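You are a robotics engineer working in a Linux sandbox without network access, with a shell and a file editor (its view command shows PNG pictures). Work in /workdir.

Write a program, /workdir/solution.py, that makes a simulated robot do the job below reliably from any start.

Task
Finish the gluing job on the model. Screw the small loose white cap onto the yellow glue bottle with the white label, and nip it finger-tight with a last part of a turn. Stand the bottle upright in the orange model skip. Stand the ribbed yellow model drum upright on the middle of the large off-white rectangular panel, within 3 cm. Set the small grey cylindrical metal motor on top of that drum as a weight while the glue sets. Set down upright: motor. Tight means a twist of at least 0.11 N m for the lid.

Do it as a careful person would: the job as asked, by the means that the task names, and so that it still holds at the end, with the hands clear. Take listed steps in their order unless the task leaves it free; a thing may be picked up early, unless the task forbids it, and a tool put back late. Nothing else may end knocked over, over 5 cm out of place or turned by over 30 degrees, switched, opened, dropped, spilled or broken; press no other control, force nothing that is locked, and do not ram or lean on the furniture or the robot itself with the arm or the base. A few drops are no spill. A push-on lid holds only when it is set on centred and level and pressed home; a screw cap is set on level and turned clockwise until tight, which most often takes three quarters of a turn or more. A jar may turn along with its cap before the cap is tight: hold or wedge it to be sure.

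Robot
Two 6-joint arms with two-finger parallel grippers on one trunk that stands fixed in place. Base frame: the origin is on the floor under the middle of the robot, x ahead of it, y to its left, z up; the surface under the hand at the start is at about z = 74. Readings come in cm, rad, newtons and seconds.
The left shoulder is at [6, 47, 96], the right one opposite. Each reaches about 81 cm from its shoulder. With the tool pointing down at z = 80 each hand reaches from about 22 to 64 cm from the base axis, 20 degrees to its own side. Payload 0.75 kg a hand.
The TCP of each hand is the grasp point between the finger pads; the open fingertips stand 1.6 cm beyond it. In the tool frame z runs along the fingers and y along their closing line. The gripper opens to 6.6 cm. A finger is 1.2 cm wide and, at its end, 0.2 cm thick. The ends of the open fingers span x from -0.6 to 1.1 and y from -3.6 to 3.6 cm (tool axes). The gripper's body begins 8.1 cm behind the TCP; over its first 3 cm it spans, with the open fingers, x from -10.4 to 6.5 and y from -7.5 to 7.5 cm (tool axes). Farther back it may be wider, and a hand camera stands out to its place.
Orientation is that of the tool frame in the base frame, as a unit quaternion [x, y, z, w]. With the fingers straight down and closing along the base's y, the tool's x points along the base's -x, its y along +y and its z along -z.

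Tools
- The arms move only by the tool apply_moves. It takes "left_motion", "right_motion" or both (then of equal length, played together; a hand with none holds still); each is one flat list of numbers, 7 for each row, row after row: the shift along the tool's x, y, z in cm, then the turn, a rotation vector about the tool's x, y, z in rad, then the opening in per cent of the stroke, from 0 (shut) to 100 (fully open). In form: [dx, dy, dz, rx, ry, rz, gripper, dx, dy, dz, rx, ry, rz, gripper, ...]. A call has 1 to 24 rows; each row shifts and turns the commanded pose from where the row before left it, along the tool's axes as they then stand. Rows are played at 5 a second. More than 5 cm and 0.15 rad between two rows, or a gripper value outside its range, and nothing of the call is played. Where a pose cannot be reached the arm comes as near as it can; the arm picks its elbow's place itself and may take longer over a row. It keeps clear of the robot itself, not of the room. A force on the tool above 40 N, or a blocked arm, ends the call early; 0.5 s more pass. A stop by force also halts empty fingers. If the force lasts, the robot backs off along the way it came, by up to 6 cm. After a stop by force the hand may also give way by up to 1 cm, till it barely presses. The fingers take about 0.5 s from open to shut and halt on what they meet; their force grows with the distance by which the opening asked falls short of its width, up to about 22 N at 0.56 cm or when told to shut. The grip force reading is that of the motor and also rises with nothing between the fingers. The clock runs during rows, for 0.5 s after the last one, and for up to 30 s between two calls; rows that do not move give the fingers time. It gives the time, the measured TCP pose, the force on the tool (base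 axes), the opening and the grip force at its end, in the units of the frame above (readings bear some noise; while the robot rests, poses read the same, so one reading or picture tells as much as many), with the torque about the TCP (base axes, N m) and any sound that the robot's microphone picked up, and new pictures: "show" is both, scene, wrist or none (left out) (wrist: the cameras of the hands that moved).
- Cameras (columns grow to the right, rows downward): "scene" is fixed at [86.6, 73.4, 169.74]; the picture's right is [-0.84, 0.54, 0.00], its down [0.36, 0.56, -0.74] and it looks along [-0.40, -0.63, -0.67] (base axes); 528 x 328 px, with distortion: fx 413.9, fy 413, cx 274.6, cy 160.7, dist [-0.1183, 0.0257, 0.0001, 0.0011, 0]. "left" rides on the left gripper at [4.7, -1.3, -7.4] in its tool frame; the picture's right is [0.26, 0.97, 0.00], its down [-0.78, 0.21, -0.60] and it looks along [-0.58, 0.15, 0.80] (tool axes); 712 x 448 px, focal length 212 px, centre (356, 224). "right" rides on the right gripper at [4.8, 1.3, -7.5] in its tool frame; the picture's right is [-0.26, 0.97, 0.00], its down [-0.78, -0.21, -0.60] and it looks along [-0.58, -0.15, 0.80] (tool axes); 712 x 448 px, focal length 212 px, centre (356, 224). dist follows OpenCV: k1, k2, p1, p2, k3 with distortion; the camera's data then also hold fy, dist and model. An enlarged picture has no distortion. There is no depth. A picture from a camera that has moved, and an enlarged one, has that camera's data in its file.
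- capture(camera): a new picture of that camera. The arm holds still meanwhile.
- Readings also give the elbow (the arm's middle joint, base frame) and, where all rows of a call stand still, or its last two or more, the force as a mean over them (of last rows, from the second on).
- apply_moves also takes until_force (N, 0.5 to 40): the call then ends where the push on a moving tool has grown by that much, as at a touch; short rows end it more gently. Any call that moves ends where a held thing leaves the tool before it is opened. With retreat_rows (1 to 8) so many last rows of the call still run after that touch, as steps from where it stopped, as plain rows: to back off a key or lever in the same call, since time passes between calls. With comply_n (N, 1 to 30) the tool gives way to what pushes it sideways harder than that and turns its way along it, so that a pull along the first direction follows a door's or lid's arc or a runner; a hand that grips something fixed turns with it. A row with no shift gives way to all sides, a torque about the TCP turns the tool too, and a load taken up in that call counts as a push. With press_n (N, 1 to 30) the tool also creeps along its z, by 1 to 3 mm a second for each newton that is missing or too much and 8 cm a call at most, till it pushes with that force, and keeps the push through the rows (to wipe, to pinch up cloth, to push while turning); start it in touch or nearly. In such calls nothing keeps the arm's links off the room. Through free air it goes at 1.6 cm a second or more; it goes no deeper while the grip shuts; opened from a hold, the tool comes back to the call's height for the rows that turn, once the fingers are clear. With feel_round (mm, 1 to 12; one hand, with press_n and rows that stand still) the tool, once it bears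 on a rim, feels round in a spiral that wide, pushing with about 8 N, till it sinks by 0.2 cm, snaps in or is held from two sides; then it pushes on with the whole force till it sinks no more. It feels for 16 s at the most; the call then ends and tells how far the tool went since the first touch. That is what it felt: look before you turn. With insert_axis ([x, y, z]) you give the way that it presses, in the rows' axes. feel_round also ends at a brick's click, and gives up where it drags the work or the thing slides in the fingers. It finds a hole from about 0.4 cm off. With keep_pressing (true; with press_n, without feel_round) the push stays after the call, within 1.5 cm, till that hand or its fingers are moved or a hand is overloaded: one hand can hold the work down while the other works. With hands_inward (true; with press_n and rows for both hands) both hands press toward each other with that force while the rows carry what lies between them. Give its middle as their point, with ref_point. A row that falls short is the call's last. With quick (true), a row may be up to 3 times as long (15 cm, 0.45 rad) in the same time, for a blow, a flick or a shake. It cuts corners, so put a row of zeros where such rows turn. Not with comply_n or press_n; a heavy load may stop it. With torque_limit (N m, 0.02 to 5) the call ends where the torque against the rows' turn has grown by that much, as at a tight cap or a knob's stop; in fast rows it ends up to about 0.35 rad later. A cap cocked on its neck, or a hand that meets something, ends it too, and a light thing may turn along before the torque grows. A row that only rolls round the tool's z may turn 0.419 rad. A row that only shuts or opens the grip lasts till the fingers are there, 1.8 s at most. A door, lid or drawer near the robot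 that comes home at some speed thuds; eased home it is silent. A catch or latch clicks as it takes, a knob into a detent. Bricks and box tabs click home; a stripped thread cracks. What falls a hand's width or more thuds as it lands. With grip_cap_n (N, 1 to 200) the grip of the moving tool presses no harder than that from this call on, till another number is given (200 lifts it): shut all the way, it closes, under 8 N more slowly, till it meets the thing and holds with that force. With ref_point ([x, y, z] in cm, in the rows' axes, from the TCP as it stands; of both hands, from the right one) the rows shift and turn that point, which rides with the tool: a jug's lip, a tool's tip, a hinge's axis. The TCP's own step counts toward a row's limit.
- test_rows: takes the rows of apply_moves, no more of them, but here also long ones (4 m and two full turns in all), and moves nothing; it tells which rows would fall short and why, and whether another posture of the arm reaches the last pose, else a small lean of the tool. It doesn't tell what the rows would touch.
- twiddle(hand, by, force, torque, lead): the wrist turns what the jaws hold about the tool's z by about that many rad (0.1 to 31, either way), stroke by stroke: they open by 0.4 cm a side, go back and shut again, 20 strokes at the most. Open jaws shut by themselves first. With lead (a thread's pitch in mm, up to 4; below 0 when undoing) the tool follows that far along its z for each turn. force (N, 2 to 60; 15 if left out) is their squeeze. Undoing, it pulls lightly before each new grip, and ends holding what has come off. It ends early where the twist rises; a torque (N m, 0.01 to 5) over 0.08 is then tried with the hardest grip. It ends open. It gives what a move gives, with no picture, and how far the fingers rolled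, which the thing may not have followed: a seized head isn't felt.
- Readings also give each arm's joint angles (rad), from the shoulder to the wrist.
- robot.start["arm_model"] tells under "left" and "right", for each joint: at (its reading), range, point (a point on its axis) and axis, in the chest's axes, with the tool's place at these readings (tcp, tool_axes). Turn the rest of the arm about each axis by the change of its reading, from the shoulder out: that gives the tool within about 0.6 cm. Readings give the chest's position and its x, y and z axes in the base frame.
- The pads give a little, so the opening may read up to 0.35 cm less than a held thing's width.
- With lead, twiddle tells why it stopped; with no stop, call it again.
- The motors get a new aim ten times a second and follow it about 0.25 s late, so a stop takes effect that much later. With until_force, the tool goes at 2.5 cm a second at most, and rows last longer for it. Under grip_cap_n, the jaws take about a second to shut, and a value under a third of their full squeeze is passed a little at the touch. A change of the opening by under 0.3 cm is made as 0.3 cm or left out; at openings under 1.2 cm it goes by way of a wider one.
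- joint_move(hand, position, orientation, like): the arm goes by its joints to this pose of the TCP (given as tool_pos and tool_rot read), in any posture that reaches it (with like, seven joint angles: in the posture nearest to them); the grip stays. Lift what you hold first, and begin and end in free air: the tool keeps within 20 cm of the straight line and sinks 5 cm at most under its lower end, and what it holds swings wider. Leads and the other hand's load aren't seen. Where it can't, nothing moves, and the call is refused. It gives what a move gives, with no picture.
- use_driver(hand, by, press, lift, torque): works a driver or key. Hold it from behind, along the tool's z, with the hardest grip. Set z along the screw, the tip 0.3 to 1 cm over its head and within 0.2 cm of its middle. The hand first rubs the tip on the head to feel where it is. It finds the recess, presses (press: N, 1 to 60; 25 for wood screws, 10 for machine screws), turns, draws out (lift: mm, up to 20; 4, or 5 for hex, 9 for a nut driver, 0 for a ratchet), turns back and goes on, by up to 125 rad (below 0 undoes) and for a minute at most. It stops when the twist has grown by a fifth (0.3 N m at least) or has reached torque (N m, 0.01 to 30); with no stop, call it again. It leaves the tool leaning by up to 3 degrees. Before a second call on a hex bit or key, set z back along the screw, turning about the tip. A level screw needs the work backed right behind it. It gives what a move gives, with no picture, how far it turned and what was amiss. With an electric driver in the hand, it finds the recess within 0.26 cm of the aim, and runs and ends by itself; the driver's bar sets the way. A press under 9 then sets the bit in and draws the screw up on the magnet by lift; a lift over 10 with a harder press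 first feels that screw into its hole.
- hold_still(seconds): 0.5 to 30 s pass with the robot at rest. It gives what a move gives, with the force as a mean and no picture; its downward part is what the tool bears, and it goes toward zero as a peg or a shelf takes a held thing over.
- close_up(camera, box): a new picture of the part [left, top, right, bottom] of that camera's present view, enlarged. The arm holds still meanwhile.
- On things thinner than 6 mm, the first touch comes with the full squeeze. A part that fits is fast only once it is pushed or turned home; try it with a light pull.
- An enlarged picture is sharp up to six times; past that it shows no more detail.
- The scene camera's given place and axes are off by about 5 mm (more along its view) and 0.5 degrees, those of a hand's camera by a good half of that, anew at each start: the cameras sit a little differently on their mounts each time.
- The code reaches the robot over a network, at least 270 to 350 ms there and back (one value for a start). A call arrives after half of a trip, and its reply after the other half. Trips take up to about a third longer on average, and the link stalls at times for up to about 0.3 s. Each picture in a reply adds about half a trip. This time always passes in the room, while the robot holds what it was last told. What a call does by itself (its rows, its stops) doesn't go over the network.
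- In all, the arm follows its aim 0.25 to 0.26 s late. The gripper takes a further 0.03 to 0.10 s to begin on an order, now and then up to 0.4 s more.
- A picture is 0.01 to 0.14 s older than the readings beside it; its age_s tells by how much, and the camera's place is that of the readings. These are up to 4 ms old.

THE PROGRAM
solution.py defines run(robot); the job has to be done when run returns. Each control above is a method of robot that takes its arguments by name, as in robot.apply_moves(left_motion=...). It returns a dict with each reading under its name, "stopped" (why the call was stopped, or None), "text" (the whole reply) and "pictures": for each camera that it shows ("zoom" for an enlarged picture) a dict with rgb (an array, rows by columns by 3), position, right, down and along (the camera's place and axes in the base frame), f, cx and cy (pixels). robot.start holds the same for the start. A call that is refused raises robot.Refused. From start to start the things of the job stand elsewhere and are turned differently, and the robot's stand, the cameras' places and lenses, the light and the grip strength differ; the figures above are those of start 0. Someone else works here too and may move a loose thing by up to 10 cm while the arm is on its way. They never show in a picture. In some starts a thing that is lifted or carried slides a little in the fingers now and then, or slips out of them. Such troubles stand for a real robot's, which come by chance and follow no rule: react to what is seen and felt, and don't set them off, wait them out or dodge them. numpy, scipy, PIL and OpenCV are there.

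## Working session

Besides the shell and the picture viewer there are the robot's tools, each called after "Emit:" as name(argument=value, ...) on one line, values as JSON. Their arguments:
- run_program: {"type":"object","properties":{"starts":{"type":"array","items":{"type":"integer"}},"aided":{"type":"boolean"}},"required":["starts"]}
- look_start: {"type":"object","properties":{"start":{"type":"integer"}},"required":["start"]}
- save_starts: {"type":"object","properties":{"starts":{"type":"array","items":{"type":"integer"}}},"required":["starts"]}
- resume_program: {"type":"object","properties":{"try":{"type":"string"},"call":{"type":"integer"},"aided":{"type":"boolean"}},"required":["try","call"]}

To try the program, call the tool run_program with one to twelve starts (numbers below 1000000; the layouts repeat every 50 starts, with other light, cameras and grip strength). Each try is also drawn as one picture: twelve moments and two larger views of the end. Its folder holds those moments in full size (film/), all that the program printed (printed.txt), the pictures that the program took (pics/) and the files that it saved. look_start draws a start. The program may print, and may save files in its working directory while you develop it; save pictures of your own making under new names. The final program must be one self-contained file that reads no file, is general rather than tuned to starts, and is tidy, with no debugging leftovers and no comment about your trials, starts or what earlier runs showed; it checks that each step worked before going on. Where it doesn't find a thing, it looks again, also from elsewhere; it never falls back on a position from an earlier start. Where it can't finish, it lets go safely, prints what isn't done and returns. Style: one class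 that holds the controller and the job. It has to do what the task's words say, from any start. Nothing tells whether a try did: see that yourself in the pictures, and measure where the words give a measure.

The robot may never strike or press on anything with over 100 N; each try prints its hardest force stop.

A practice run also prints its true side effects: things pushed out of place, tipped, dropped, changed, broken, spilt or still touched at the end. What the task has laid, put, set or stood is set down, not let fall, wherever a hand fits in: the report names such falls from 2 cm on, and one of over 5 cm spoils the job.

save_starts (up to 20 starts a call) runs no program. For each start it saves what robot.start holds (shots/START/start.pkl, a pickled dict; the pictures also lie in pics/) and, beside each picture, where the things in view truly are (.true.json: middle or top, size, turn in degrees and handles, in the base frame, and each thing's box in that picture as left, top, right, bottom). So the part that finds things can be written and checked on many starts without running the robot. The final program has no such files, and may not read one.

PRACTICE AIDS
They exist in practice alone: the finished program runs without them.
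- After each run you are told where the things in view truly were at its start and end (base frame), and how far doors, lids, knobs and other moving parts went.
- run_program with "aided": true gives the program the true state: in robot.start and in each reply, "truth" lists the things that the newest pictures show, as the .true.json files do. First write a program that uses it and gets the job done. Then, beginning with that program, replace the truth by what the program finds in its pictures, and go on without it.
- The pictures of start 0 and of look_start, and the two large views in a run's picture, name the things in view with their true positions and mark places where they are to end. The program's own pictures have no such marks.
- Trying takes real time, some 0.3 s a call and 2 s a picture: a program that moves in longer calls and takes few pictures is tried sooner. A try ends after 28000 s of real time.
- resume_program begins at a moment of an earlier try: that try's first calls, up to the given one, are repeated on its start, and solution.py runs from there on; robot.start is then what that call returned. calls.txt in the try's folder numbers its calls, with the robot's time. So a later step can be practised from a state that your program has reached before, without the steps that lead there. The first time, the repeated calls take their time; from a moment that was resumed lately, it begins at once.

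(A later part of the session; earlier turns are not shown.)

```bash
cd /workdir; cat src/g_ctrl.py
```

```text
# ---------------------------------------------------------------------------------------------
# The robot and its job

class Setback(Exception):
    """A step did not work out. The job looks at the bench again and goes on from what it finds."""


class GluingJob:
    def __init__(self, robot):
        self.robot = robot
        self.troubles = (Setback, robot.Refused, ValueError, cv2.error)
        self.left, self.right = self.arms = [make_arm(name, robot.start) for name in ("left", "right")]
        self.reading = None
        self.take_readings(robot.start)
        for arm in self.arms:
            view = make_view(robot.start["pictures"][arm.name])
            position, axes, _ = read_pose(arm, arm.q)
            arm.camera, arm.camera_axes = (view.position - position) @ axes, axes.T @ view.axes
        self.scene_picture = robot.start["pictures"]["scene"]
        self.scene = make_view(self.scene_picture)
        self.bench_map = self.spots = None
        *self.things, self.neck = make_things()
        self.panel, self.skip, self.drum, self.bottle, self.motor, self.cap = self.things
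        self.capped = False

    # Moving

    def take_readings(self, reply):
        """Note where the joints stand; the pose readings are finer than those of the joints."""
        self.reading = reply
        for arm in self.arms:
            q = np.array(reply[arm.name + "_joint angles"])[JOINTS]
            position, axes, jacobian = read_pose(arm, q)
            read_axes = Rotation.from_quat(reply[arm.name + "_tool_rot"]).as_matrix()
            weights = np.array([0.1, 0.1, 0.1, 1, 1, 1])
            miss = np.r_[reply[arm.name + "_tool_pos"] - position, turn_vector(read_axes @ axes.T)] * weights
            jacobian = jacobian * weights[:, None]
            q = q + np.linalg.solve(jacobian.T @ jacobian + 0.3 * np.eye(6), jacobian.T @ miss)
            if arm.q is not None:
                arm.play = arm.play + arm.q - q
            arm.q, arm.width = q, reply[arm.name + "_grip_width"]

    def play_rows(self, arm, rows, aim=None, **options):
        """Play rows of six numbers with the arm's present opening. aim is where they lead the joints, and
        with what lead. Gives why the arm stopped early, or None."""
        percent = float(np.clip(100 * arm.opening / STROKE, 0, 100))
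        for first in range(0, len(rows), 24):
            motion = [float(value) for row in rows[first:first + 24] for value in (*row, percent)]
            reply = self.robot.apply_moves(**{arm.name + "_motion": motion}, **options)
            stopped = reply["stopped"] or ("out of reach" if "out of reach" in reply["text"] else None)
            if stopped:
                break
        arm.q, arm.play = aim or (arm.q, arm.play)
        self.take_readings(reply)
        if stopped or "press_n" in options:
            arm.play = SAG
        return stopped

    def follow(self, arm, path, touch=False):
        """Lead the joints along a path; in a short move through free air, learn their friction."""
        rows, play, run = rows_along(arm, path)
        reversed_, short = play * arm.play < -0.5 * arm.band ** 2, np.abs(path - arm.q).max() < 0.25
        stopped = self.play_rows(arm, rows, (path[-1], play))
        if stopped:
            raise Setback(f"the {arm.name} arm stopped: {stopped}")
        if not touch:
            shortfall = (path[-1] - arm.q) * np.sign(run) * reversed_ * short
            arm.band = np.clip(arm.band + 0.3 * shortfall, 0.5 * JOINT_PLAY, 1.8 * JOINT_PLAY)
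            arm.play = np.where(np.abs(run) > 0.002, np.sign(run) * arm.band, np.clip(arm.play, -arm.band, arm.band))

    def relax(self, arm, play=np.zeros(6)):
        """Take the push off a hand that bears on something, but for this lead of its joints."""
        (position, axes, _), (goal, goal_axes, _) = read_pose(arm, arm.q + arm.play), read_pose(arm, arm.q + play)
        row = np.r_[(goal - position) @ axes, turn_vector(axes.T @ goal_axes)] / 2
        self.play_rows(arm, [row, row], (arm.q, play))

    def roll(self, arm, angle, step, **options):
        """Turn the last joint alone. Gives why it stopped early, or None."""
        count = max(1, math.ceil(abs(angle) / step))
        aim = arm.q + [0, 0, 0, 0, 0, angle * np.sign(arm.axes[5] @ arm.tcp_axes[:, 2])], arm.play
        return self.play_rows(arm, [[0, 0, 0, 0, 0, angle / count]] * count, aim, **options)

    def pose(self, arm):
        return true_pose(arm, arm.q)[:2]

    def move(self, arm, *poses, step=2.5, touch=False):
        """Go straight from pose to pose, with a gentle start and stop."""
        poses = [self.pose(arm), *poses]
        spins = [turn_vector(after[1] @ before[1].T) for before, after in zip(poses, poses[1:])]
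        way = np.cumsum([0] + [max(norm(after[0] - before[0]) / step, norm(spin) / 0.1, 1e-3)
                               for before, after, spin in zip(poses, poses[1:], spins)])
        q, path = arm.q, []
        for stop in np.interp(eased(way[-1]) * way[-1], way, np.arange(len(way))):
            leg = min(int(stop), len(spins) - 1)
            (start, axes), end, part = poses[leg], poses[leg + 1][0], stop - leg
            q = solve_joints(arm, start + (end - start) * part, turn(spins[leg] * part) @ axes, q)
            path.append(q)
        self.follow(arm, path, touch)

    def settle(self, arm, position, axes, tolerance=0.15):
        """Go to a pose nearby, and again while friction leaves the hand short of it."""
        for _ in range(4):
            now, now_axes = self.pose(arm)
            if norm(now - position) < tolerance and norm(turn_vector(axes @ now_axes.T)[:2]) < 0.02:
                break
            self.move(arm, (position, axes), step=1.5)

    def bodies(self, *without):
        """The convex bodies of the things that are not in a hand."""
        return [body for thing in self.loose_things() if thing.position is not None
                and all(thing is not other for other in without) for body in bodies_of(thing)]

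    def ground(self, *without, hand=()):
        """Height maps of all that a hand has to keep clear of, with the bodies of the other hand if given."""
        return height_maps([PLATFORM, *self.bodies(*without), *hand])

    def ground_for(self, arm):
        return self.ground(hand=self.hand_in_place(self.other(arm)))

    def hand_in_place(self, arm):
        position, axes = self.pose(arm)
        return [position + body @ axes.T for body in hand_bodies(arm.width)]

    def other(self, arm):
        return self.left if arm is self.right else self.right

    def sweep(self, arm, goal):
        """Go to a posture by the joints. Rows cannot lead the wrist through its straight position, so that
        stretch is left to the robot's own joint move."""
        _, *crossing, _ = waypoints(arm.q, goal)
        if crossing:
            enter, leave = crossing
            self.follow(arm, joint_path(arm, arm.q, enter))
            position, axes, _ = read_pose(arm, leave)
            reply = self.robot.joint_move(hand=arm.name, position=position.tolist(), like=np.insert(leave, 2, 0).tolist(),
                                          orientation=Rotation.from_matrix(axes).as_quat().tolist())
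            arm.q, arm.play = leave, SAG
            self.take_readings(reply)
        self.follow(arm, joint_path(arm, arm.q, goal))

    def travel(self, arm, position, axes):
        """Bring a hand to a pose: up as far as needed, across by the joints, and down."""
        heights, points, (start, start_axes) = self.ground_for(arm)[2], points_with_load(arm), self.pose(arm)
        for level in BENCH_Z + np.array([10, 13, 16, 19, 22, 26, 30]):
            ends = [np.r_[place[:2], max(place[2], level)] for place in (start, position)]
            first = solve_joints(arm, ends[0], start_axes, arm.q)
            last = solve_joints(arm, ends[1], axes, posture(arm, ends[1], axes))
            stops = waypoints(first, last)
            poses = (true_pose(arm, q) for leg in zip(stops, stops[1:]) for q in joint_path(arm, *leg))
            if all(headroom(place + points @ turned.T, heights) > TRAVEL_HEIGHT for place, turned, _ in poses):
                break
        if ends[0][2] > start[2]:
            self.move(arm, (ends[0], start_axes))
        self.sweep(arm, last)
        if ends[1][2] > position[2]:
            self.move(arm, (position, axes))

    def park(self, arm):
        position = PARK * [1, arm.side, 1]
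        if norm(self.pose(arm)[0] - position) > 3:
            self.travel(arm, position, tool_axes(bearing(arm, position)))

    def set_opening(self, arm, width):
        arm.opening = width
        self.play_rows(arm, [[0] * 6])

    # Looking

    def hand_view(self, arm, picture):
        position, axes = self.pose(arm)
        view = make_view(picture, axes @ arm.camera_axes, position + axes @ arm.camera)
        for body in hand_bodies(arm.width)[:-len(HAND_BOXES)]:
            blank_out(view.clear, view, position + body @ axes.T, view.f * 0.012)
        return view

    def capture(self, arm):
        return self.hand_view(arm, self.robot.capture(camera=arm.name)["pictures"][arm.name])

    def scene_view(self, points):
        """An enlarged picture from the scene camera that holds these points, without the robot's arms."""
        local = (points - self.scene.position) @ make_view(self.scene_picture).axes
        rays = local[:, :2] / local[:, 2:]
        k1, k2 = self.scene_picture.get("dist", (0, 0))[:2]
        spread = np.minimum((rays ** 2).sum(1, keepdims=True), 1.0)
        pixels = self.scene.f * rays * (1 + k1 * spread + k2 * spread ** 2) + self.scene.centre
        picture = self.robot.close_up(camera="scene", box=zoom_box(pixels, self.scene.size))["pictures"]["zoom"]
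        view = make_view(picture, self.scene.axes, self.scene.position)
        for arm in self.arms:
            position, axes = self.pose(arm)
            wrist, elbow = position - WRIST_LENGTH * axes[:, 2], np.array(self.reading[arm.name + "_elbow"])
            links = [np.vstack([end + 4 * np.vstack([np.eye(3), -np.eye(3)]) for end in (elbow, joint)])
                     for joint in (wrist, arm.shoulder)]
            for body in links + self.hand_in_place(arm):
                blank_out(view.clear, view, body, view.f * 0.002)
        return view

    def scene_views(self):
        return [self.scene_view(on_bench(list(itertools.product(xs, ys)))) for xs, ys in SCENE_TILES]

    def hand_views(self, height):
        """Pictures of the bench from both hands, which then go back to rest."""
        views = []
        for arm in self.arms:
            for x, y, lean in LOOKOUTS:
                self.travel(arm, np.array([x, y * arm.side, height]), tool_axes(0, lean))
                views.append(self.look(arm))
            self.park(arm)
        return views

    def look(self, arm):
        """A picture from a hand, which also corrects what is known of the hand's pose."""
        view = self.capture(arm)
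        cov = register(view, self.bench_map, 1.2)
        if cov is not None:
            learn_pose(arm, view, cov)
            position, axes = self.pose(arm)
            view.position, view.axes = position + axes @ arm.camera, axes @ arm.camera_axes
        return view

    def map_bench(self):
        """Look over the bench with all three cameras, bring them into one frame and find the things."""
        shots = []
        for arm in self.arms:
            self.park(arm)
        for arm in self.arms:
            pictures = [self.robot.start["pictures"][arm.name]]
            for x, y, lean in LOOKOUTS:
                self.travel(arm, np.array([x, y * arm.side, LOOKOUT_Z]), tool_axes(0, lean))
                pictures.append(self.robot.capture(camera=arm.name)["pictures"][arm.name])
                shots.append((arm, arm.q, pictures[-1]))
            arm.camera = locate_camera(arm, [make_view(picture) for picture in pictures])
            self.park(arm)
        scene_views = self.scene_views()
        hand_views, now = [], [arm.q for arm in self.arms]
        for arm, arm.q, picture in shots:
            hand_views.append(self.hand_view(arm, picture))
        scene_map = merge_textures([bench_texture(view) for view in scene_views])
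        tilt = scene_tilt(self.scene, scene_map, [view for view in hand_views if register(view, scene_map, 4.0) is not None])
        for view in scene_views + [self.scene]:
            view.axes = tilt @ view.axes
        texture, seen = merge_textures([bench_texture(view) for view in scene_views])
        self.bench_map, matched = (texture, seen / 8), []
        for (arm, arm.q, _), view in zip(shots, hand_views):
            cov = register(view, self.bench_map, 4.0)
            if cov is not None:
                learn_pose(arm, view, cov)
                matched.append(view)
        self.left.q, self.right.q = now
        self.survey(scene_views + matched)
        bare = bare_bench(self.bench_map, matched) | (height_maps(self.bodies())[1] > BENCH_Z)
        room, inland = (ndimage.distance_transform_edt(area)[::16, ::16] * MAP_CELL
                        for area in (bare, ndimage.binary_fill_holes(bare)))
        self.spots = map_points(np.argwhere((room > 3.0) & (inland > 4.5)) * 16)
        self.bench_map = merge_textures([self.bench_map] + [bench_texture(view) for view in matched])

    def footing(self, thing, place):
        """A place at the height of what a thing would stand on there."""
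        for support, floor in ((self.panel, self.panel.height), (self.skip, SKIP_FLOOR)):
            if thing.round and support.position is not None:
                if (np.abs((place - support.position) @ support.axes)[:2] < support.half).all():
                    return on_bench(place, floor)
        return on_bench(place)

    def fit_among_others(self, thing, views, position, axes):
        """Fit a thing near a pose, leaving out what the round things before it hide."""
        others = [other for other in self.things if other is not thing and other.round and other.position is not None]
        top, open_views = position + thing.height * UP, []
        for view in views:
            nearer = [other for other in others
                      if norm(other.position + other.height * UP - view.position) < norm(top - view.position)]
            open_views.append(masked(view, [body for other in nearer for body in bodies_of(other)]))
        return fit_resting(open_views, thing, position, axes)

    def search(self, thing, views, near=None, lying=False):
        """Search the views for a thing, apart from the others; for a lying one only on or near the bare bench.
        Gives the best telling fit, or None."""
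        def allowed(places):
            result = (np.abs(places - WORK_MIDDLE)[..., :2] < SEARCH_AREA).all(-1)
            if near is not None:
                result &= norm((places - near)[..., :2]) < 14
            if lying:
                result &= KDTree(self.spots).query(places)[0] < 8
            for other in self.things:
                if other is not thing and thing.round and other.round and other.position is not None:
                    result &= norm((places - other.position - other.axes @ other.middle)[..., :2]) > other.half[0] + 0.5
            return result
        fits = []
        for place, yaw in likely_places(views, thing, allowed, lying)[:12 if near is None else 4]:
            foot = self.footing(thing, place)
            if lying:
                both = [self.fit_among_others(thing, views, foot + thing.half[0] * UP - axes @ thing.middle, axes)
                        for axes in (tool_axes(yaw, math.pi / 2), tool_axes(yaw, -math.pi / 2))]
                fits += [max(both, key=functools.partial(bung_sign, views, thing))] if thing is self.drum else both
            else:
                fits.append(self.fit_among_others(thing, views, foot, turn([0, 0, yaw])))
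            if best_of(fits, SURE):
                break
        return best_of(fits, thing.telling)

    def find(self, thing, views, near=None):
        """Fit a thing where it was last seen or where the job puts it, or else search for it.
        A faint outline will do for one that has just been seen at the very same place."""
        poses = [] if thing.position is None else [(thing.position, thing.axes)]
        if thing.round and near is None and self.carrier(thing).position is not None and not self.in_place(thing):
            poses.append((self.goal(thing), np.eye(3)))
        fits = [self.fit_among_others(thing, views, *pose) for pose in poses]
        if near is not None and math.isnan(fits[0].score):
            return None if thing.round else SimpleNamespace(position=thing.position, axes=thing.axes, score=0.0)
        unmoved = near is not None and norm(fits[0].position - near) < 0.3 and fits[0].edged > FAINT
        known = fits[0] if unmoved else best_of(fits, FAIR)
        to_beat = known.score + CLEARLY if known else FAIR
        return best_of(fits, thing.telling) or best_of([self.search(thing, views, near)], to_beat) or known
```

```bash
cd /workdir; cat src/h_job.py
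```

```text
    def survey(self, views):
        """Find all things in the views; a tall one may have fallen over. Gives those that were not found."""
        lost = []
        for thing in self.things:
            fit = self.find(thing, views)
            if thing.position is not None and thing.height > 2 * thing.half[0]:
                if fit is None or (fit.score < SURE and norm(fit.position - thing.position) > 1.5):
                    fit = best_of([fit, self.search(thing, views, lying=True)], FAIR)
            if fit is None:
                lost.append(thing)
            else:
                thing.position, thing.axes = fit.position, fit.axes
        return lost

    def loose_things(self):
        return [thing for thing in self.things if all(thing is not arm.held for arm in self.arms)]

    def watch(self, arm, *needed):
        """Look from a hand and bring up to date how it holds its load and where the things in view stand.
        The needed things have to be seen, and none may have been moved."""
        view = self.look(arm)
        if arm.held is not None:
            self.measure_load(arm, view)
        for thing in self.loose_things():
            wanted, fit = any(thing is other for other in needed), self.find(thing, [view], thing.position)
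            if fit is None and wanted:
                raise Setback(f"the {thing.name} is not where it was")
            moved = fit is not None and norm(fit.position - thing.position) > 1.5
            if wanted or (moved and fit.score > SURE and view.matched):
                thing.position, thing.axes = fit.position, fit.axes
                if moved:
                    raise Setback(f"the {thing.name} has been moved")

    def watch_load(self, arm):
        """Look on the way; a load that has slid in the fingers is not carried on."""
        before = arm.load
        self.watch(arm)
        if norm(arm.load - before) > SLIDE:
            raise Setback(f"the {arm.held.name} has slid in the fingers")

    def measure_load(self, arm, view):
        """Measure how a thing sits between the fingers: it may have swung about the pads, and if it has slid
        toward their tips, sideways too. Against a background of its own colour only a clear change counts."""
        thing, (position, axes) = arm.held, self.pose(arm)
        if not self.grips(arm, thing):
            raise Setback(f"the {thing.name} has slipped out of the fingers")
        thing.position, thing.axes = position + axes @ arm.load, axes @ arm.load_axes

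        def doubt(sideways):
            spread = np.zeros((6, 6))
            spread[:3, :3], spread[3:, 3:] = axes * [0.4, 0.1, 0.4], axes * [sideways, 0.08, 0.02]
            spread[:3, 3:] = np.cross(spread[3:, 3:].T, thing.position - position - axes @ PAD_POINT).T
            return spread @ spread.T
        kept = fit_outline([view], thing, thing.position, thing.axes, 0.02 * doubt(0.02), 0.2)
        slides = (0.0,) if kept.score > SURE else np.arange(0, thing.height - arm.grasp.height + 1.2, 0.7)
        fits = [fit_outline([view], thing, thing.position - slide * UP, thing.axes, doubt(0.1 if slide else 0.02), 0.6)
                for slide in slides]
        fit = best_of(fits, min(SURE, max(FAIR + CLEARLY, kept.score + 1.5 * CLEARLY)))
        if fit is not None:
            thing.position, thing.axes = fit.position, fit.axes
            arm.load, arm.load_axes = (fit.position - position) @ axes, axes.T @ fit.axes

    def grips(self, arm, thing):
        return arm.opening == 0 and abs(arm.width - 2 * thing.half[0]) < 0.6

    # Handling things

    def grip(self, arm, thing, position, axes, tolerance=0.15):
        """Bring the open fingers exactly to a pose, and shut them on a thing."""
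        self.settle(arm, position, axes, tolerance)
        if norm(self.pose(arm)[0] - position) > 0.8:
            raise Setback(f"the {arm.name} hand does not get to the {thing.name}")
        self.set_opening(arm, 0.0)
        if not self.grips(arm, thing):
            raise Setback(f"the fingers have missed the {thing.name}")

    def reach_for(self, thing, grasp):
        """Put the open fingers round a thing, and shut them."""
        arm = grasp.arm
        position, axes = grasp_pose(grasp, grip_spot(thing))
        hover = hover_height(thing, grasp) * UP
        arm.opening = grasp.width
        self.travel(arm, position + hover, axes)
        self.watch(arm, thing)
        position, axes = grasp_pose(grasp, grip_spot(thing))
        self.settle(arm, position + hover, axes, 0.4)
        self.move(arm, (position + 0.8 * UP, axes), step=1.5)
        self.watch(arm, thing)
        self.grip(arm, thing, *grasp_pose(grasp, grip_spot(thing)))

    def pick_up(self, thing, grasp):
        arm = grasp.arm
        self.reach_for(thing, grasp)
        position, axes = self.pose(arm)
        arm.held, arm.grasp = thing, grasp
        arm.load, arm.load_axes = (thing.position - position) @ axes, axes.T @ thing.axes
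        arm.load[1] = 0.0
        self.move(arm, (position + (CARRY_HEIGHT + 0.3) * UP, axes), step=1.0, touch=True)
        self.watch_load(arm)

    def carry_pose(self, grasp, foot, swing):
        """The tool's pose at which its load is upright at a place."""
        arm = grasp.arm
        axes = tool_axes(bearing(arm, foot) + swing, grasp.lean)
        axes = turn(np.cross(axes @ arm.load_axes[:, 2], UP)) @ axes
        return foot - axes @ arm.load, axes

    def carry(self, grasp, goal, *needed):
        """Carry the load to above a goal, round the other things rather than over them, and look on the
        way. goal is a function, as each look may correct it."""
        arm = grasp.arm
        for _ in range(10):
            path = self.carry_path(grasp, goal())
            self.move(arm, *path[:7], step=1.5)
            if len(path) <= 7:
                return self.watch(arm, *needed)
            self.watch_load(arm)
        raise Setback(f"the {arm.held.name} did not get to its place")

    def carry_path(self, grasp, goal):
        arm = grasp.arm
        ground = [heights + EXTRA_HEIGHT * (heights > BENCH_Z) for heights in self.ground_for(arm)]
        start, axes, points = arm.held.position, self.pose(arm)[1], points_with_load(arm)
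        swing = swing_of(arm, axes, start)
        detours = norm(self.spots - on_bench(start)) + norm(self.spots - on_bench(goal)) - norm((goal - start)[:2])
        best = None
        for via in [(start + goal) / 2, *self.spots[(detours > 0.5) & (detours < 10)][::3]]:
            corners = on_bench([start, via, goal])
            way = np.r_[0, np.cumsum(norm(np.diff(corners, axis=0)) + 1e-6)]
            stops = np.linspace(0, way[-1], int(max(way[-1] / 2, abs(grasp.swing - swing) / 0.15)) + 2)
            feet = np.array([np.interp(stops, way, column) for column in corners.T]).T
            poses = [self.carry_pose(grasp, foot, angle)
                     for foot, angle in zip(feet, np.linspace(swing, grasp.swing, len(feet)))]
            lifts = np.array([CARRY_HEIGHT - headroom(place + points @ turned.T, ground[int(2 < stop < way[-1] - 2)])
                              for (place, turned), stop in zip(poses, stops)])
            lifts = ndimage.maximum_filter1d(lifts, 3)
            poses = [(place + lift * UP, turned) for (place, turned), lift in zip(poses, lifts)]
            cost = way[-1] * np.mean(1 + 0.1 * lifts ** 2) + 100 * any(strain(arm, *pose) == math.inf for pose in poses)
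            if best is None or cost < best[0]:
                best = cost, poses
        return best[1]

    def set_down(self, grasp, foot):
        """Stand the load at a place below it, let go and rise. One that has slid down by itself is just let go."""
        arm = grasp.arm
        if not has_landed(arm, foot):
            position, axes = self.carry_pose(grasp, foot, grasp.swing)
            self.settle(arm, np.r_[position[:2], self.pose(arm)[0][2]], axes, 0.3)
            self.move(arm, (position + 0.7 * UP, axes), step=1.5)
            self.measure_load(arm, self.look(arm))
        if not has_landed(arm, foot):
            position, axes = self.carry_pose(grasp, foot, grasp.swing)
            self.settle(arm, position + 0.6 * UP, axes, 0.2)
            self.move(arm, (position - 0.3 * UP, axes), step=0.6, touch=True)
        self.leave_load(grasp, foot[2], np.eye(3))

    def leave_load(self, grasp, level, axes):
        """Let go of a load that rests with its foot at this level, rise, and see that it stays."""
        arm, thing = grasp.arm, grasp.arm.held
        position, hand_axes = self.pose(arm)
        thing.position, thing.axes = np.r_[(position + hand_axes @ arm.load)[:2], level], axes
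        self.let_go(arm, grasp.width, hover_height(thing, grasp))
        self.watch(arm, thing)

    def let_go(self, arm, width, rise):
        position, axes = self.pose(arm)
        arm.held = None
        self.relax(arm)
        self.set_opening(arm, width)
        self.move(arm, (position + rise * UP, axes), step=1.5, touch=True)

    def plan_transfer(self, thing, start, goal, ground=None):
        """The best pair of grasps, of one arm and one lean, that takes a thing from start to goal.
        A hand that leans back is avoided for a goal on top of a tall thing, which its load would hide."""
        best = SimpleNamespace(cost=math.inf)
        ground = ground or self.ground(thing)
        for arm in self.arms:
            for lean in LEANS:
                cost = 3 * abs(lean) + 2 * RELAY_COST * (lean < 0 and goal[2] > BENCH_Z + 2)
                if cost >= best.cost:
                    continue
                take = best_grasp(arm, thing, lean, start, ground)
                if cost + take.cost < best.cost:
                    leave = best_grasp(arm, thing, lean, goal, ground)
                    if cost + take.cost + leave.cost < best.cost:
                        best = SimpleNamespace(cost=cost + take.cost + leave.cost, take=take, leave=leave)
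        return best

    def transfer(self, thing, plan, goal, *needed):
        self.park(self.other(plan.take.arm))
        self.pick_up(thing, plan.take)
        self.carry(plan.leave, goal, *needed)
        self.set_down(plan.leave, goal())

    def deliver(self, thing):
        """Bring a thing to its goal, or to a place on the way from which another grasp takes it there."""
        start, goal = thing.position, self.goal(thing)
        for other, place in itertools.product(self.movable(thing), (start, goal)):
            if norm((other.position - place)[:2]) < other.half[0] + (place is goal) * (thing.half[0] + 0.7):
                return self.make_room(thing, ELBOW_ROOM, place)
        ground = self.ground(thing)
        best, stop = self.plan_transfer(thing, start, goal, ground), None
        cost = best.cost
        spots = self.free_spots(thing)[::2]
        detours = 0.03 * (norm(spots - start) + norm(spots - goal) - norm(goal - start))
        for index in np.argsort(detours):
            if RELAY_COST + detours[index] < cost and norm(spots[index] - start) > 3:
                first = self.plan_transfer(thing, start, spots[index], ground)
                total = RELAY_COST + detours[index] + first.cost
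                total += self.plan_transfer(thing, spots[index], goal, ground).cost if total < cost else 0
                if total < cost:
                    cost, best, stop = total, first, spots[index]
        if cost == math.inf:
            self.make_room(thing, ELBOW_ROOM, start, goal)
        elif stop is None:
            self.transfer(thing, best, lambda: self.goal(thing), self.carrier(thing))
        else:
            self.transfer(thing, best, lambda: stop)

    def movable(self, thing):
        """The things of the job that may be moved out of a thing's way."""
        return [other for other in self.things if other.round and other is not thing and other is not self.carrier(thing)
                and not lies(other.axes) and (self.carrier(other) is thing or not self.in_place(other))]

    def make_room(self, thing, room, *places):
        """Move away what stands nearest to the places at which a thing has to be handled."""
        def distance(points):
            return np.min([norm((points - place)[..., :2]) for place in places], axis=0)
        for other in sorted(self.movable(thing), key=lambda other: distance(other.position)):
            spots = self.free_spots(other)
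            spots = spots[distance(spots) > room]
            if distance(other.position) < room and len(spots):
                spots = spots[np.argsort(norm(spots - other.position))[:24:2]]
                plan, spot = min(((self.plan_transfer(other, other.position, spot), spot) for spot in spots),
                                 key=lambda option: option[0].cost + 0.03 * norm(option[1] - other.position))
                if plan.cost < math.inf:
                    return self.transfer(other, plan, lambda: spot)
        raise Setback(f"there is no room to move the {thing.name}")
```

```bash
cd /workdir; cat src/i_cap.py src/j_main.py
```

```text
    # Capping

    def plan_capping(self):
        """The best place to cap the bottle at, with the grasps of the hand that holds it and of the hand
        that turns the cap, and the moves that bring bottle and cap to where these hands can take them."""
        bottle, ground, options = self.bottle, self.ground(self.bottle, self.cap), []
        for holder in self.arms:
            for site in [bottle.position, *self.free_spots(bottle)]:
                top = site + (NECK_TOP + 1) * UP
                cost = strain(self.other(holder), top, tool_axes(0)) + strain(self.other(holder), top + 4 * UP, tool_axes(0))
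                if cost < math.inf:
                    hold = best_grasp(holder, bottle, HOLD_LEAN, site, ground, HOLD_HEIGHT)
                    distance = norm(site - bottle.position)
                    options.append((cost / 2 + hold.cost + 0.02 * distance + RELAY_COST * (distance > NEARLY), site, hold))
        best = SimpleNamespace(cost=math.inf)
        for cost, site, hold in sorted(options, key=lambda option: option[0])[:25]:
            if cost < best.cost:
                move = self.plan_transfer(bottle, bottle.position, site) if norm(site - bottle.position) > NEARLY else None
                cost += 0 if move is None else move.cost / 2
            if cost < best.cost:
                plan = self.plan_cap(site, hold)
                if cost + plan.cost < best.cost:
                    best, best.cost, best.bottle_move = plan, cost + plan.cost, move
        return best

    def plan_cap(self, site, hold):
        """Where the cap has to stand to be taken from straight above while the other hand holds the bottle."""
        cap, capper, home = self.cap, self.other(hold.arm), self.bottle.position
        if self.in_place(cap):
            return SimpleNamespace(cost=0.0, site=site, hold=hold, cap_move=None)
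        position, axes = grasp_pose(hold, site)
        self.bottle.position = site
        ground = self.ground(cap, hand=[position + body @ axes.T for body in hand_bodies(hold.width)])
        options = []
        for spot in [cap.position, *self.free_spots(cap)]:
            elsewhere = norm(spot - cap.position) > NEARLY
            if norm(spot - site) < 22 or not elsewhere:
                take = best_grasp(capper, cap, 0.0, spot, ground)
                options.append((take.cost + 0.03 * norm(spot - site) + RELAY_COST * elsewhere, spot, take, elsewhere))
        best = SimpleNamespace(cost=math.inf)
        for cost, spot, take, elsewhere in sorted(options, key=lambda option: option[0])[:6]:
            if cost < best.cost:
                move = self.plan_transfer(cap, cap.position, spot) if elsewhere else None
                cost += 0 if move is None else move.cost / 2
                if cost < best.cost:
                    best = SimpleNamespace(cost=cost, site=site, hold=hold, spot=spot, take=take, cap_move=move)
        self.bottle.position = home
        return best

    def free_spots(self, thing):
        """Places on the bare bench where a thing can rest well apart from the others."""
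        room = thing.grip_height if lies(thing.axes) else thing.half[0]
        taken = ndimage.distance_transform_edt(self.ground(thing)[0] <= BENCH_Z) * MAP_CELL < room + 1.5
        return self.spots[~taken[cells_of(self.spots)]]

    def hold_bottle(self, grasp):
        """Take the standing bottle from the side. A level hand sees no bench, so it steers by the bottle."""
        arm, bottle = grasp.arm, self.bottle
        arm.opening = grasp.width
        steep = tool_axes(bearing(arm, bottle.position), 0.6)
        self.travel(arm, bottle.position + 7 * UP - 10 * steep[:, 2], steep)
        self.watch(arm, bottle)
        foot = bottle.position
        position, axes = grasp_pose(grasp, foot)
        self.travel(arm, position + 7 * UP, axes)
        for lift in (3.0, 0.8):
            self.settle(arm, position + lift * UP, axes, 0.4)
            foot = self.find_neck(self.capture(arm), foot, 0.3)
            position, axes = grasp_pose(grasp, foot)
        self.grip(arm, bottle, position, axes)
        self.relax(arm, SAG / 2)

    def find_neck(self, view, foot, height_doubt):
        """Where a view puts the foot of the bottle, by the yellow part above its label."""
        fit = fit_outline([view], self.neck, foot, np.eye(3), np.diag([0.5, 0.5, height_doubt, 0.01, 0.01, 0]) ** 2, 0.6)
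        if not fit.score > self.neck.telling:
            raise Setback("the bottle is not where it was")
        return fit.position

    def capping_grasp(self, hold):
        """The grasp of the cap on the neck, rolled so that its strokes keep clear of the holding hand."""
        arm, foot = self.other(hold.arm), self.bottle.position
        swing = wrap(bearing(hold.arm, foot) + hold.swing - bearing(arm, foot))
        limit = arm.limits[5, 1] - FREE_ROLL - 0.11
        return SimpleNamespace(arm=arm, lean=0.0, swing=np.clip(swing, -limit, limit) + FREE_ROLL, width=3.4)

    def set_cap_on(self, grasp):
        """Centre the cap just over the neck and press it down onto the thread; if it stays on the rim, feel round."""
        arm = grasp.arm

        def over_neck(gap):
            return self.carry_pose(grasp, self.bottle.position + (NECK_TOP + gap) * UP, grasp.swing)
        for attempt in range(12):
            self.move(arm, over_neck(0.4), step=0.6)
            self.watch(arm, self.bottle)
            if norm((self.cap.position - self.bottle.position)[:2]) < 0.18 + 0.02 * attempt:
                for push in ({"press_n": 8}, {"press_n": 12}, {"press_n": 8, "feel_round": 4}):
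                    self.play_rows(arm, [[0] * 6] * 6, **push)
                    position, axes = self.pose(arm)
                    if (position + axes @ arm.load - self.bottle.position)[2] < NECK_TOP - 0.5 * CAP_DEPTH:
                        arm.held, self.cap.position, self.cap.axes = None, self.goal(self.cap), np.eye(3)
                        return
            self.move(arm, over_neck(1.3), step=0.8, touch=True)
        raise Setback("the cap did not go onto the neck")

    def stroke_start(self, grasp):
        foot = self.bottle.position
        return foot + (NECK_TOP - 0.7 + FINGERTIP) * UP, tool_axes(bearing(grasp.arm, foot) + grasp.swing)

    def regrip_cap(self, grasp, rolled=0.0):
        """Take the cap anew, with the hand rolled so far on from the start of a stroke."""
        arm, (position, axes) = grasp.arm, self.stroke_start(grasp)
        axes = axes @ turn([0, 0, rolled])
        self.relax(arm)
        self.set_opening(arm, grasp.width)
        self.roll(arm, turn_vector(self.pose(arm)[1].T @ axes)[2], 0.3)
        self.grip(arm, self.cap, position, axes, tolerance=0.3)

    def tighten(self, grasp):
        """Turn the cap clockwise, stroke by stroke, till its twist stops the wrist; then nip it with a fresh grip.
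        A cap that binds within the first strokes may be cocked, so it is backed off and started anew."""
        arm, strokes, snug = grasp.arm, 0, False
        for _ in range(20):
            self.regrip_cap(grasp)
            if not snug:
                snug = self.roll(arm, 2 * FREE_ROLL, 0.1, torque_limit=STOP_TORQUE) or self.twist(arm) > TIGHT_TORQUE
                strokes += 1
            elif not self.nip(arm):
                snug = False
            elif strokes >= LEAST_STROKES:
                return
            else:
                for _ in range(strokes + 1):
                    self.regrip_cap(grasp, 2 * FREE_ROLL)
                    self.roll(arm, -2 * FREE_ROLL, 0.1)
                strokes, snug = 0, False
        raise Setback("the cap does not get tight")

    def nip(self, arm):
        """Turn on in small steps till the twist is firm or the fingers slip. Gives whether the cap is tight."""
        twists = []
        for _ in range(14):
            self.roll(arm, 0.035, 0.035)
            twists.append(self.twist(arm))
            if twists[-1] > FIRM_TORQUE:
                return True
        return np.mean(twists[-7:]) > TIGHT_TORQUE

    def twist(self, arm):
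        """The torque against a clockwise turn of a hand that points down."""
        return self.reading[arm.name + "_wrist_torque"][2]

    def cap_bottle(self):
        """Bring bottle and cap to where both hands can work, or if they are there, screw the cap on."""
        bottle, cap = self.bottle, self.cap
        plan = self.plan_capping()
        if plan.cost == math.inf:
            return self.make_room(cap, 2 * ELBOW_ROOM, cap.position, bottle.position)
        if plan.bottle_move is not None:
            return self.transfer(bottle, plan.bottle_move, lambda: plan.site)
        if plan.cap_move is not None:
            return self.transfer(cap, plan.cap_move, lambda: plan.spot)
        holder, grasp = plan.hold.arm, self.capping_grasp(plan.hold)
        self.park(grasp.arm)
        self.hold_bottle(plan.hold)
        if self.in_place(cap):
            grasp.arm.opening = grasp.width
            position, axes = self.stroke_start(grasp)
            self.travel(grasp.arm, position + 3 * UP, axes)
            self.watch(grasp.arm, bottle)
        else:
            self.pick_up(cap, plan.take)
            self.carry(grasp, lambda: bottle.position + NECK_TOP * UP, bottle)
            self.set_cap_on(grasp)
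        self.tighten(grasp)
        self.capped, self.things = True, self.things[:-1]
        bottle.parts[1] = cap.parts[0] + (NECK_TOP - CAP_DEPTH - 0.3) * UP
        bottle.height = bottle.parts[1][:, 2].max()
        self.let_go(grasp.arm, grasp.width, 4.0)
        self.park(grasp.arm)
        self.let_go(holder, STROKE, 7.0)
        self.park(holder)

    # The job

    def carrier(self, thing):
        """What a thing is to end on or in."""
        return {"cap": self.bottle, "bottle": self.skip, "drum": self.panel, "motor": self.drum}[thing.name]

    def goal(self, thing):
        carrier = self.carrier(thing)
        height = {"cap": NECK_TOP - CAP_DEPTH, "bottle": SKIP_FLOOR}.get(thing.name, carrier.height)
        return carrier.position + height * UP

    def in_place(self, thing):
        if thing.position is None or self.carrier(thing).position is None:
            return False
        offset = thing.position - self.goal(thing)
        return abs(offset[2]) < 0.5 and norm(offset) < (1.0 if self.carrier(thing).round else 2.0)

    def open_steps(self):
        """What is not done yet, in its order."""
        steps = [(not lies(thing.axes), f"stand the {thing.name} up again", functools.partial(self.stand_up, thing))
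                 for thing in self.things]
        steps += [(self.capped, "screw the cap on", self.cap_bottle)]
        steps += [(self.in_place(thing), f"stand the {thing.name} on the {self.carrier(thing).name}",
                   functools.partial(self.deliver, thing)) for thing in (self.bottle, self.drum, self.motor)]
        return [(words, step) for done, words, step in steps if not done]

    def grasp_lying(self, thing, spot, ground):
        """The best grasp of a lying thing at a spot; one that can stand it up is preferred."""
        heading = math.atan2(*thing.axes[1::-1, 2])
        grasps = [make_grasp(arm, thing, lean, wrap(heading - bearing(arm, spot)), thing.half[0], spot, ground)
                  for arm in self.arms for lean in (RAISING_LEAN, *LEANS)]
        return min(grasps, key=lambda grasp: grasp.cost + (grasp.lean != RAISING_LEAN) * (RELAY_COST + abs(grasp.lean)))

    def stand_up(self, thing):
        """Stand up a thing that has fallen over, or where no grasp allows that, move it so that one does."""
        spot = grip_spot(thing)
        grasp = self.grasp_lying(thing, spot, self.ground(thing))
        if grasp.cost < math.inf:
            self.park(self.other(grasp.arm))
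            self.pick_up(thing, grasp)
            self.put_aside(grasp.arm)
        elif any(norm((other.position - spot)[:2]) < ELBOW_ROOM for other in self.movable(thing)):
            self.make_room(thing, ELBOW_ROOM, spot)
        else:
            self.draw_clear(thing)

    def draw_clear(self, thing):
        """Draw a lying thing away from what it rests against, with the fingertips astride its top."""
        ground, start, spots = self.ground(thing), grip_spot(thing), self.free_spots(thing)
        spots = spots[np.argsort(norm(spots - start))[:20]]
        goal = next((spot for spot in spots if self.grasp_lying(thing, spot, ground).cost < math.inf), None)
        heading, height = math.atan2(*thing.axes[1::-1, 2]), 2 * thing.half[0] + 2.5
        grasps = [make_grasp(arm, thing, lean, wrap(heading + flip - bearing(arm, start)), height, start, ground)
                  for arm, lean, flip in itertools.product(self.arms, LEANS, (0, math.pi))]
        grasp = min(grasps, key=lambda grasp: grasp.cost + 3 * abs(grasp.lean))
        if goal is None or grasp.cost == math.inf:
            raise Setback(f"the {thing.name} lies out of reach")
        arm, shift = grasp.arm, on_bench(goal) - on_bench(start)
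        self.park(self.other(arm))
        arm.opening = thing.half[0]
        self.travel(arm, *grasp_pose(grasp, start))
        self.watch(arm, thing)
        position, axes = grasp_pose(grasp, grip_spot(thing) - 0.3 * thing.grip_height * thing.axes[:, 2])
        self.settle(arm, position, axes, 0.3)
        self.move(arm, (position - 2.0 * UP, axes), step=0.7, touch=True)
        for rows in ([[0] * 6] * 8, [np.r_[shift @ axes / 20, 0, 0, 0]] * 22):
            self.play_rows(arm, rows, press_n=8)
        thing.position = thing.position + shift
        self.let_go(arm, arm.opening, 5.0)
        self.watch(arm, thing)

    def put_aside(self, arm):
        """Stand the load right where it is, as the fingers may barely hold it, or else on a free place nearby."""
        thing, ground, lean = arm.held, self.ground_for(arm), arm.grasp.lean
        spots, below = self.free_spots(thing), self.footing(thing, thing.position)
        spots = spots[np.argsort(norm(spots - below))] if len(spots) else below[None]
        if not lies(thing.axes):
            here = make_grasp(arm, thing, lean, swing_of(arm, self.pose(arm)[1], below), arm.grasp.height, below, ground)
            if has_landed(arm, below) or (here.cost < math.inf and self.stands_free(thing, below, ground)):
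                return self.set_down(here, below)
        if lies(thing.axes) and lean != RAISING_LEAN:
            return self.lay_down(arm, spots, ground)
        lean += lies(thing.axes) * math.pi / 2
        arm.grasp, spot = min(((best_grasp(arm, thing, lean, spot, ground), spot) for spot in spots[:60]),
                              key=lambda option: option[0].cost + 0.15 * norm(option[1] - thing.position))
        if lies(thing.axes):
            self.travel(arm, *self.carry_pose(arm.grasp, spot + 2 * CARRY_HEIGHT * UP, arm.grasp.swing))
            self.watch(arm)
        self.carry(arm.grasp, lambda: spot)
        self.set_down(arm.grasp, spot)

    def stands_free(self, thing, foot, ground):
        """Whether a thing would stand at a place with its whole foot on the bare bench or on the panel."""
        levels = ground[0][cells_of(foot + lathe((0, thing.half[0])))]
        return np.abs(levels - foot[2]).max() < 0.1 and norm(self.spots - on_bench(foot)).min() < 3

    def lay_down(self, arm, spots, ground):
        """Lay the load down on one of the spots, turned so that it can be stood up from there."""
        thing, options = arm.held, []
        for spot, swing in itertools.product(spots, np.radians([-130, -100, 100, 130])):
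            grasp, later = (make_grasp(arm, thing, lean, swing, thing.half[0], spot, ground)
                            for lean in (arm.grasp.lean, RAISING_LEAN))
            options.append((grasp.cost + min(later.cost, 10) + 0.15 * norm(spot - thing.position), grasp, spot))
        _, grasp, spot = min(options, key=lambda option: option[0])
        position, axes = grasp_pose(grasp, spot)
        self.travel(arm, position + CARRY_HEIGHT * UP, axes)
        self.watch(arm)
        gap = headroom(np.vstack(bodies_of(thing)), ground[0])
        self.move(arm, (self.pose(arm)[0] - (gap + 0.3) * UP, axes), step=0.6, touch=True)
        self.leave_load(grasp, BENCH_Z + thing.half[0], tool_axes(bearing(arm, spot) + grasp.swing, math.pi / 2))

    def clear_hands(self):
        """Stand down what a hand still holds, and bring both hands to rest, the upper one first."""
        for arm in sorted(self.arms, key=lambda arm: -self.pose(arm)[0][2]):
            thing = arm.held
            if thing is not None:
                self.take_readings(self.robot.hold_still(seconds=1.0))
                if self.grips(arm, thing):
                    self.put_aside(arm)
                else:
                    thing.position, thing.axes, arm.held = self.footing(thing, thing.position), np.eye(3), None
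            if arm.opening == 0:
                self.let_go(arm, min(STROKE, arm.width + 2.4), 5.0)
            self.park(arm)

    def take_stock(self):
        """Find all things anew with all three cameras; look again from lower down if any is missing."""
        self.clear_hands()
        views = self.hand_views(LOOKOUT_Z) + self.scene_views()
        if self.survey(views):
            close = self.hand_views(LOOKOUT_Z - 7)
            lost = self.survey(views + close) and self.survey(close)
            if lost:
                raise Setback("not found: " + ", ".join(thing.name for thing in lost))

    def work(self):
        """Take the open steps in their order, and take stock after each setback and at the end.
        Gives whether the job was then seen to be done."""
        setbacks, known = collections.Counter(), False
        for _ in range(MOST_STEPS):
            try:
                if self.spots is None:
                    self.map_bench()
                    known = all(thing.position is not None for thing in self.things)
                if not known or not self.open_steps():
                    self.take_stock()
                    if not self.open_steps():
                        return True
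                known = True
                self.open_steps()[0][1]()
            except self.troubles as setback:
                print("Setback:", setback)
                known = False
                setbacks[str(setback)] += 1
                if setbacks[str(setback)] >= MOST_REPEATS:
                    break
                if setbacks[str(setback)] > 1:
                    for arm in self.arms:
                        arm.mishaps.append(self.pose(arm))
        return False

    def run(self):
        if self.work():
            return
        for _ in range(3):
            with contextlib.suppress(*self.troubles):
                self.clear_hands()
        print("Not done:", "; ".join(words for words, _ in self.open_steps()) or "the last look at the finished work")


def run(robot):
    GluingJob(robot).run()
```

```bash
cd /workdir; cat sol_dev.py; ls runs | tail -12; cat endview.py | head -40; diff sol_dev.py solution.py && echo same
```

```text
import sys; sys.path.insert(0,'/workdir')
from dev import *
def run(robot): devrun(robot)
076_start214
076_start215
077_start216
077_start217
077_start218
077_start219
077_start220
077_start221
077_start222
077_start223
077_start224
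077_start225
import sys, glob, json, numpy as np
from PIL import Image, ImageDraw
# usage: endview.py out.png dir:x,y ...  -> crops of the last pictures round a place
out=sys.argv[1]; rows=[]
for a in sys.argv[2:]:
    d,xy=a.split(':'); P=np.array([*map(float,xy.split(',')),80.0])
    fs=sorted(glob.glob(d+'/pics/*.json'))[-12:]
    c=[]
    for f in fs:
        j=json.load(open(f)); im=Image.open(f[:-5]+'.png').convert('RGB')
        v=P-np.array(j['position']); z=v@np.array(j['along'])
        if z<=0: continue
        u=j['f']*(v@np.array(j['right']))/z+j['cx']; w=j['f']*(v@np.array(j['down']))/z+j['cy']
        r=j['f']*9/z
        if r*0.6<u<im.width-r*0.6 and r*0.6<w<im.height-r*0.6:
            t=im.crop((int(u-r),int(w-r),int(u+r),int(w+r))).resize((200,200),Image.LANCZOS)
            ImageDraw.Draw(t).text((2,2),d[-8:]+' '+f.split('/')[-1][:-5],fill=(0,255,255))
            c.append((('zoom' in f), r, t))
    z=[x for x in c if x[0]]; h=[x for x in c if not x[0]]
    rows.append([x[2] for x in sorted(z,key=lambda x:-x[1])[:1]]+[x[2] for x in sorted(h,key=lambda x:-x[1])[:1]])
n=len(rows); cols=min(n,6); R=(n+cols-1)//cols
M=Image.new('RGB',(200*cols,400*R))
for i,r in enumerate(rows):
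    for k,t in enumerate(r): M.paste(t,(200*(i%cols),400*(i//cols)+200*k))
M.save(out)
same
```

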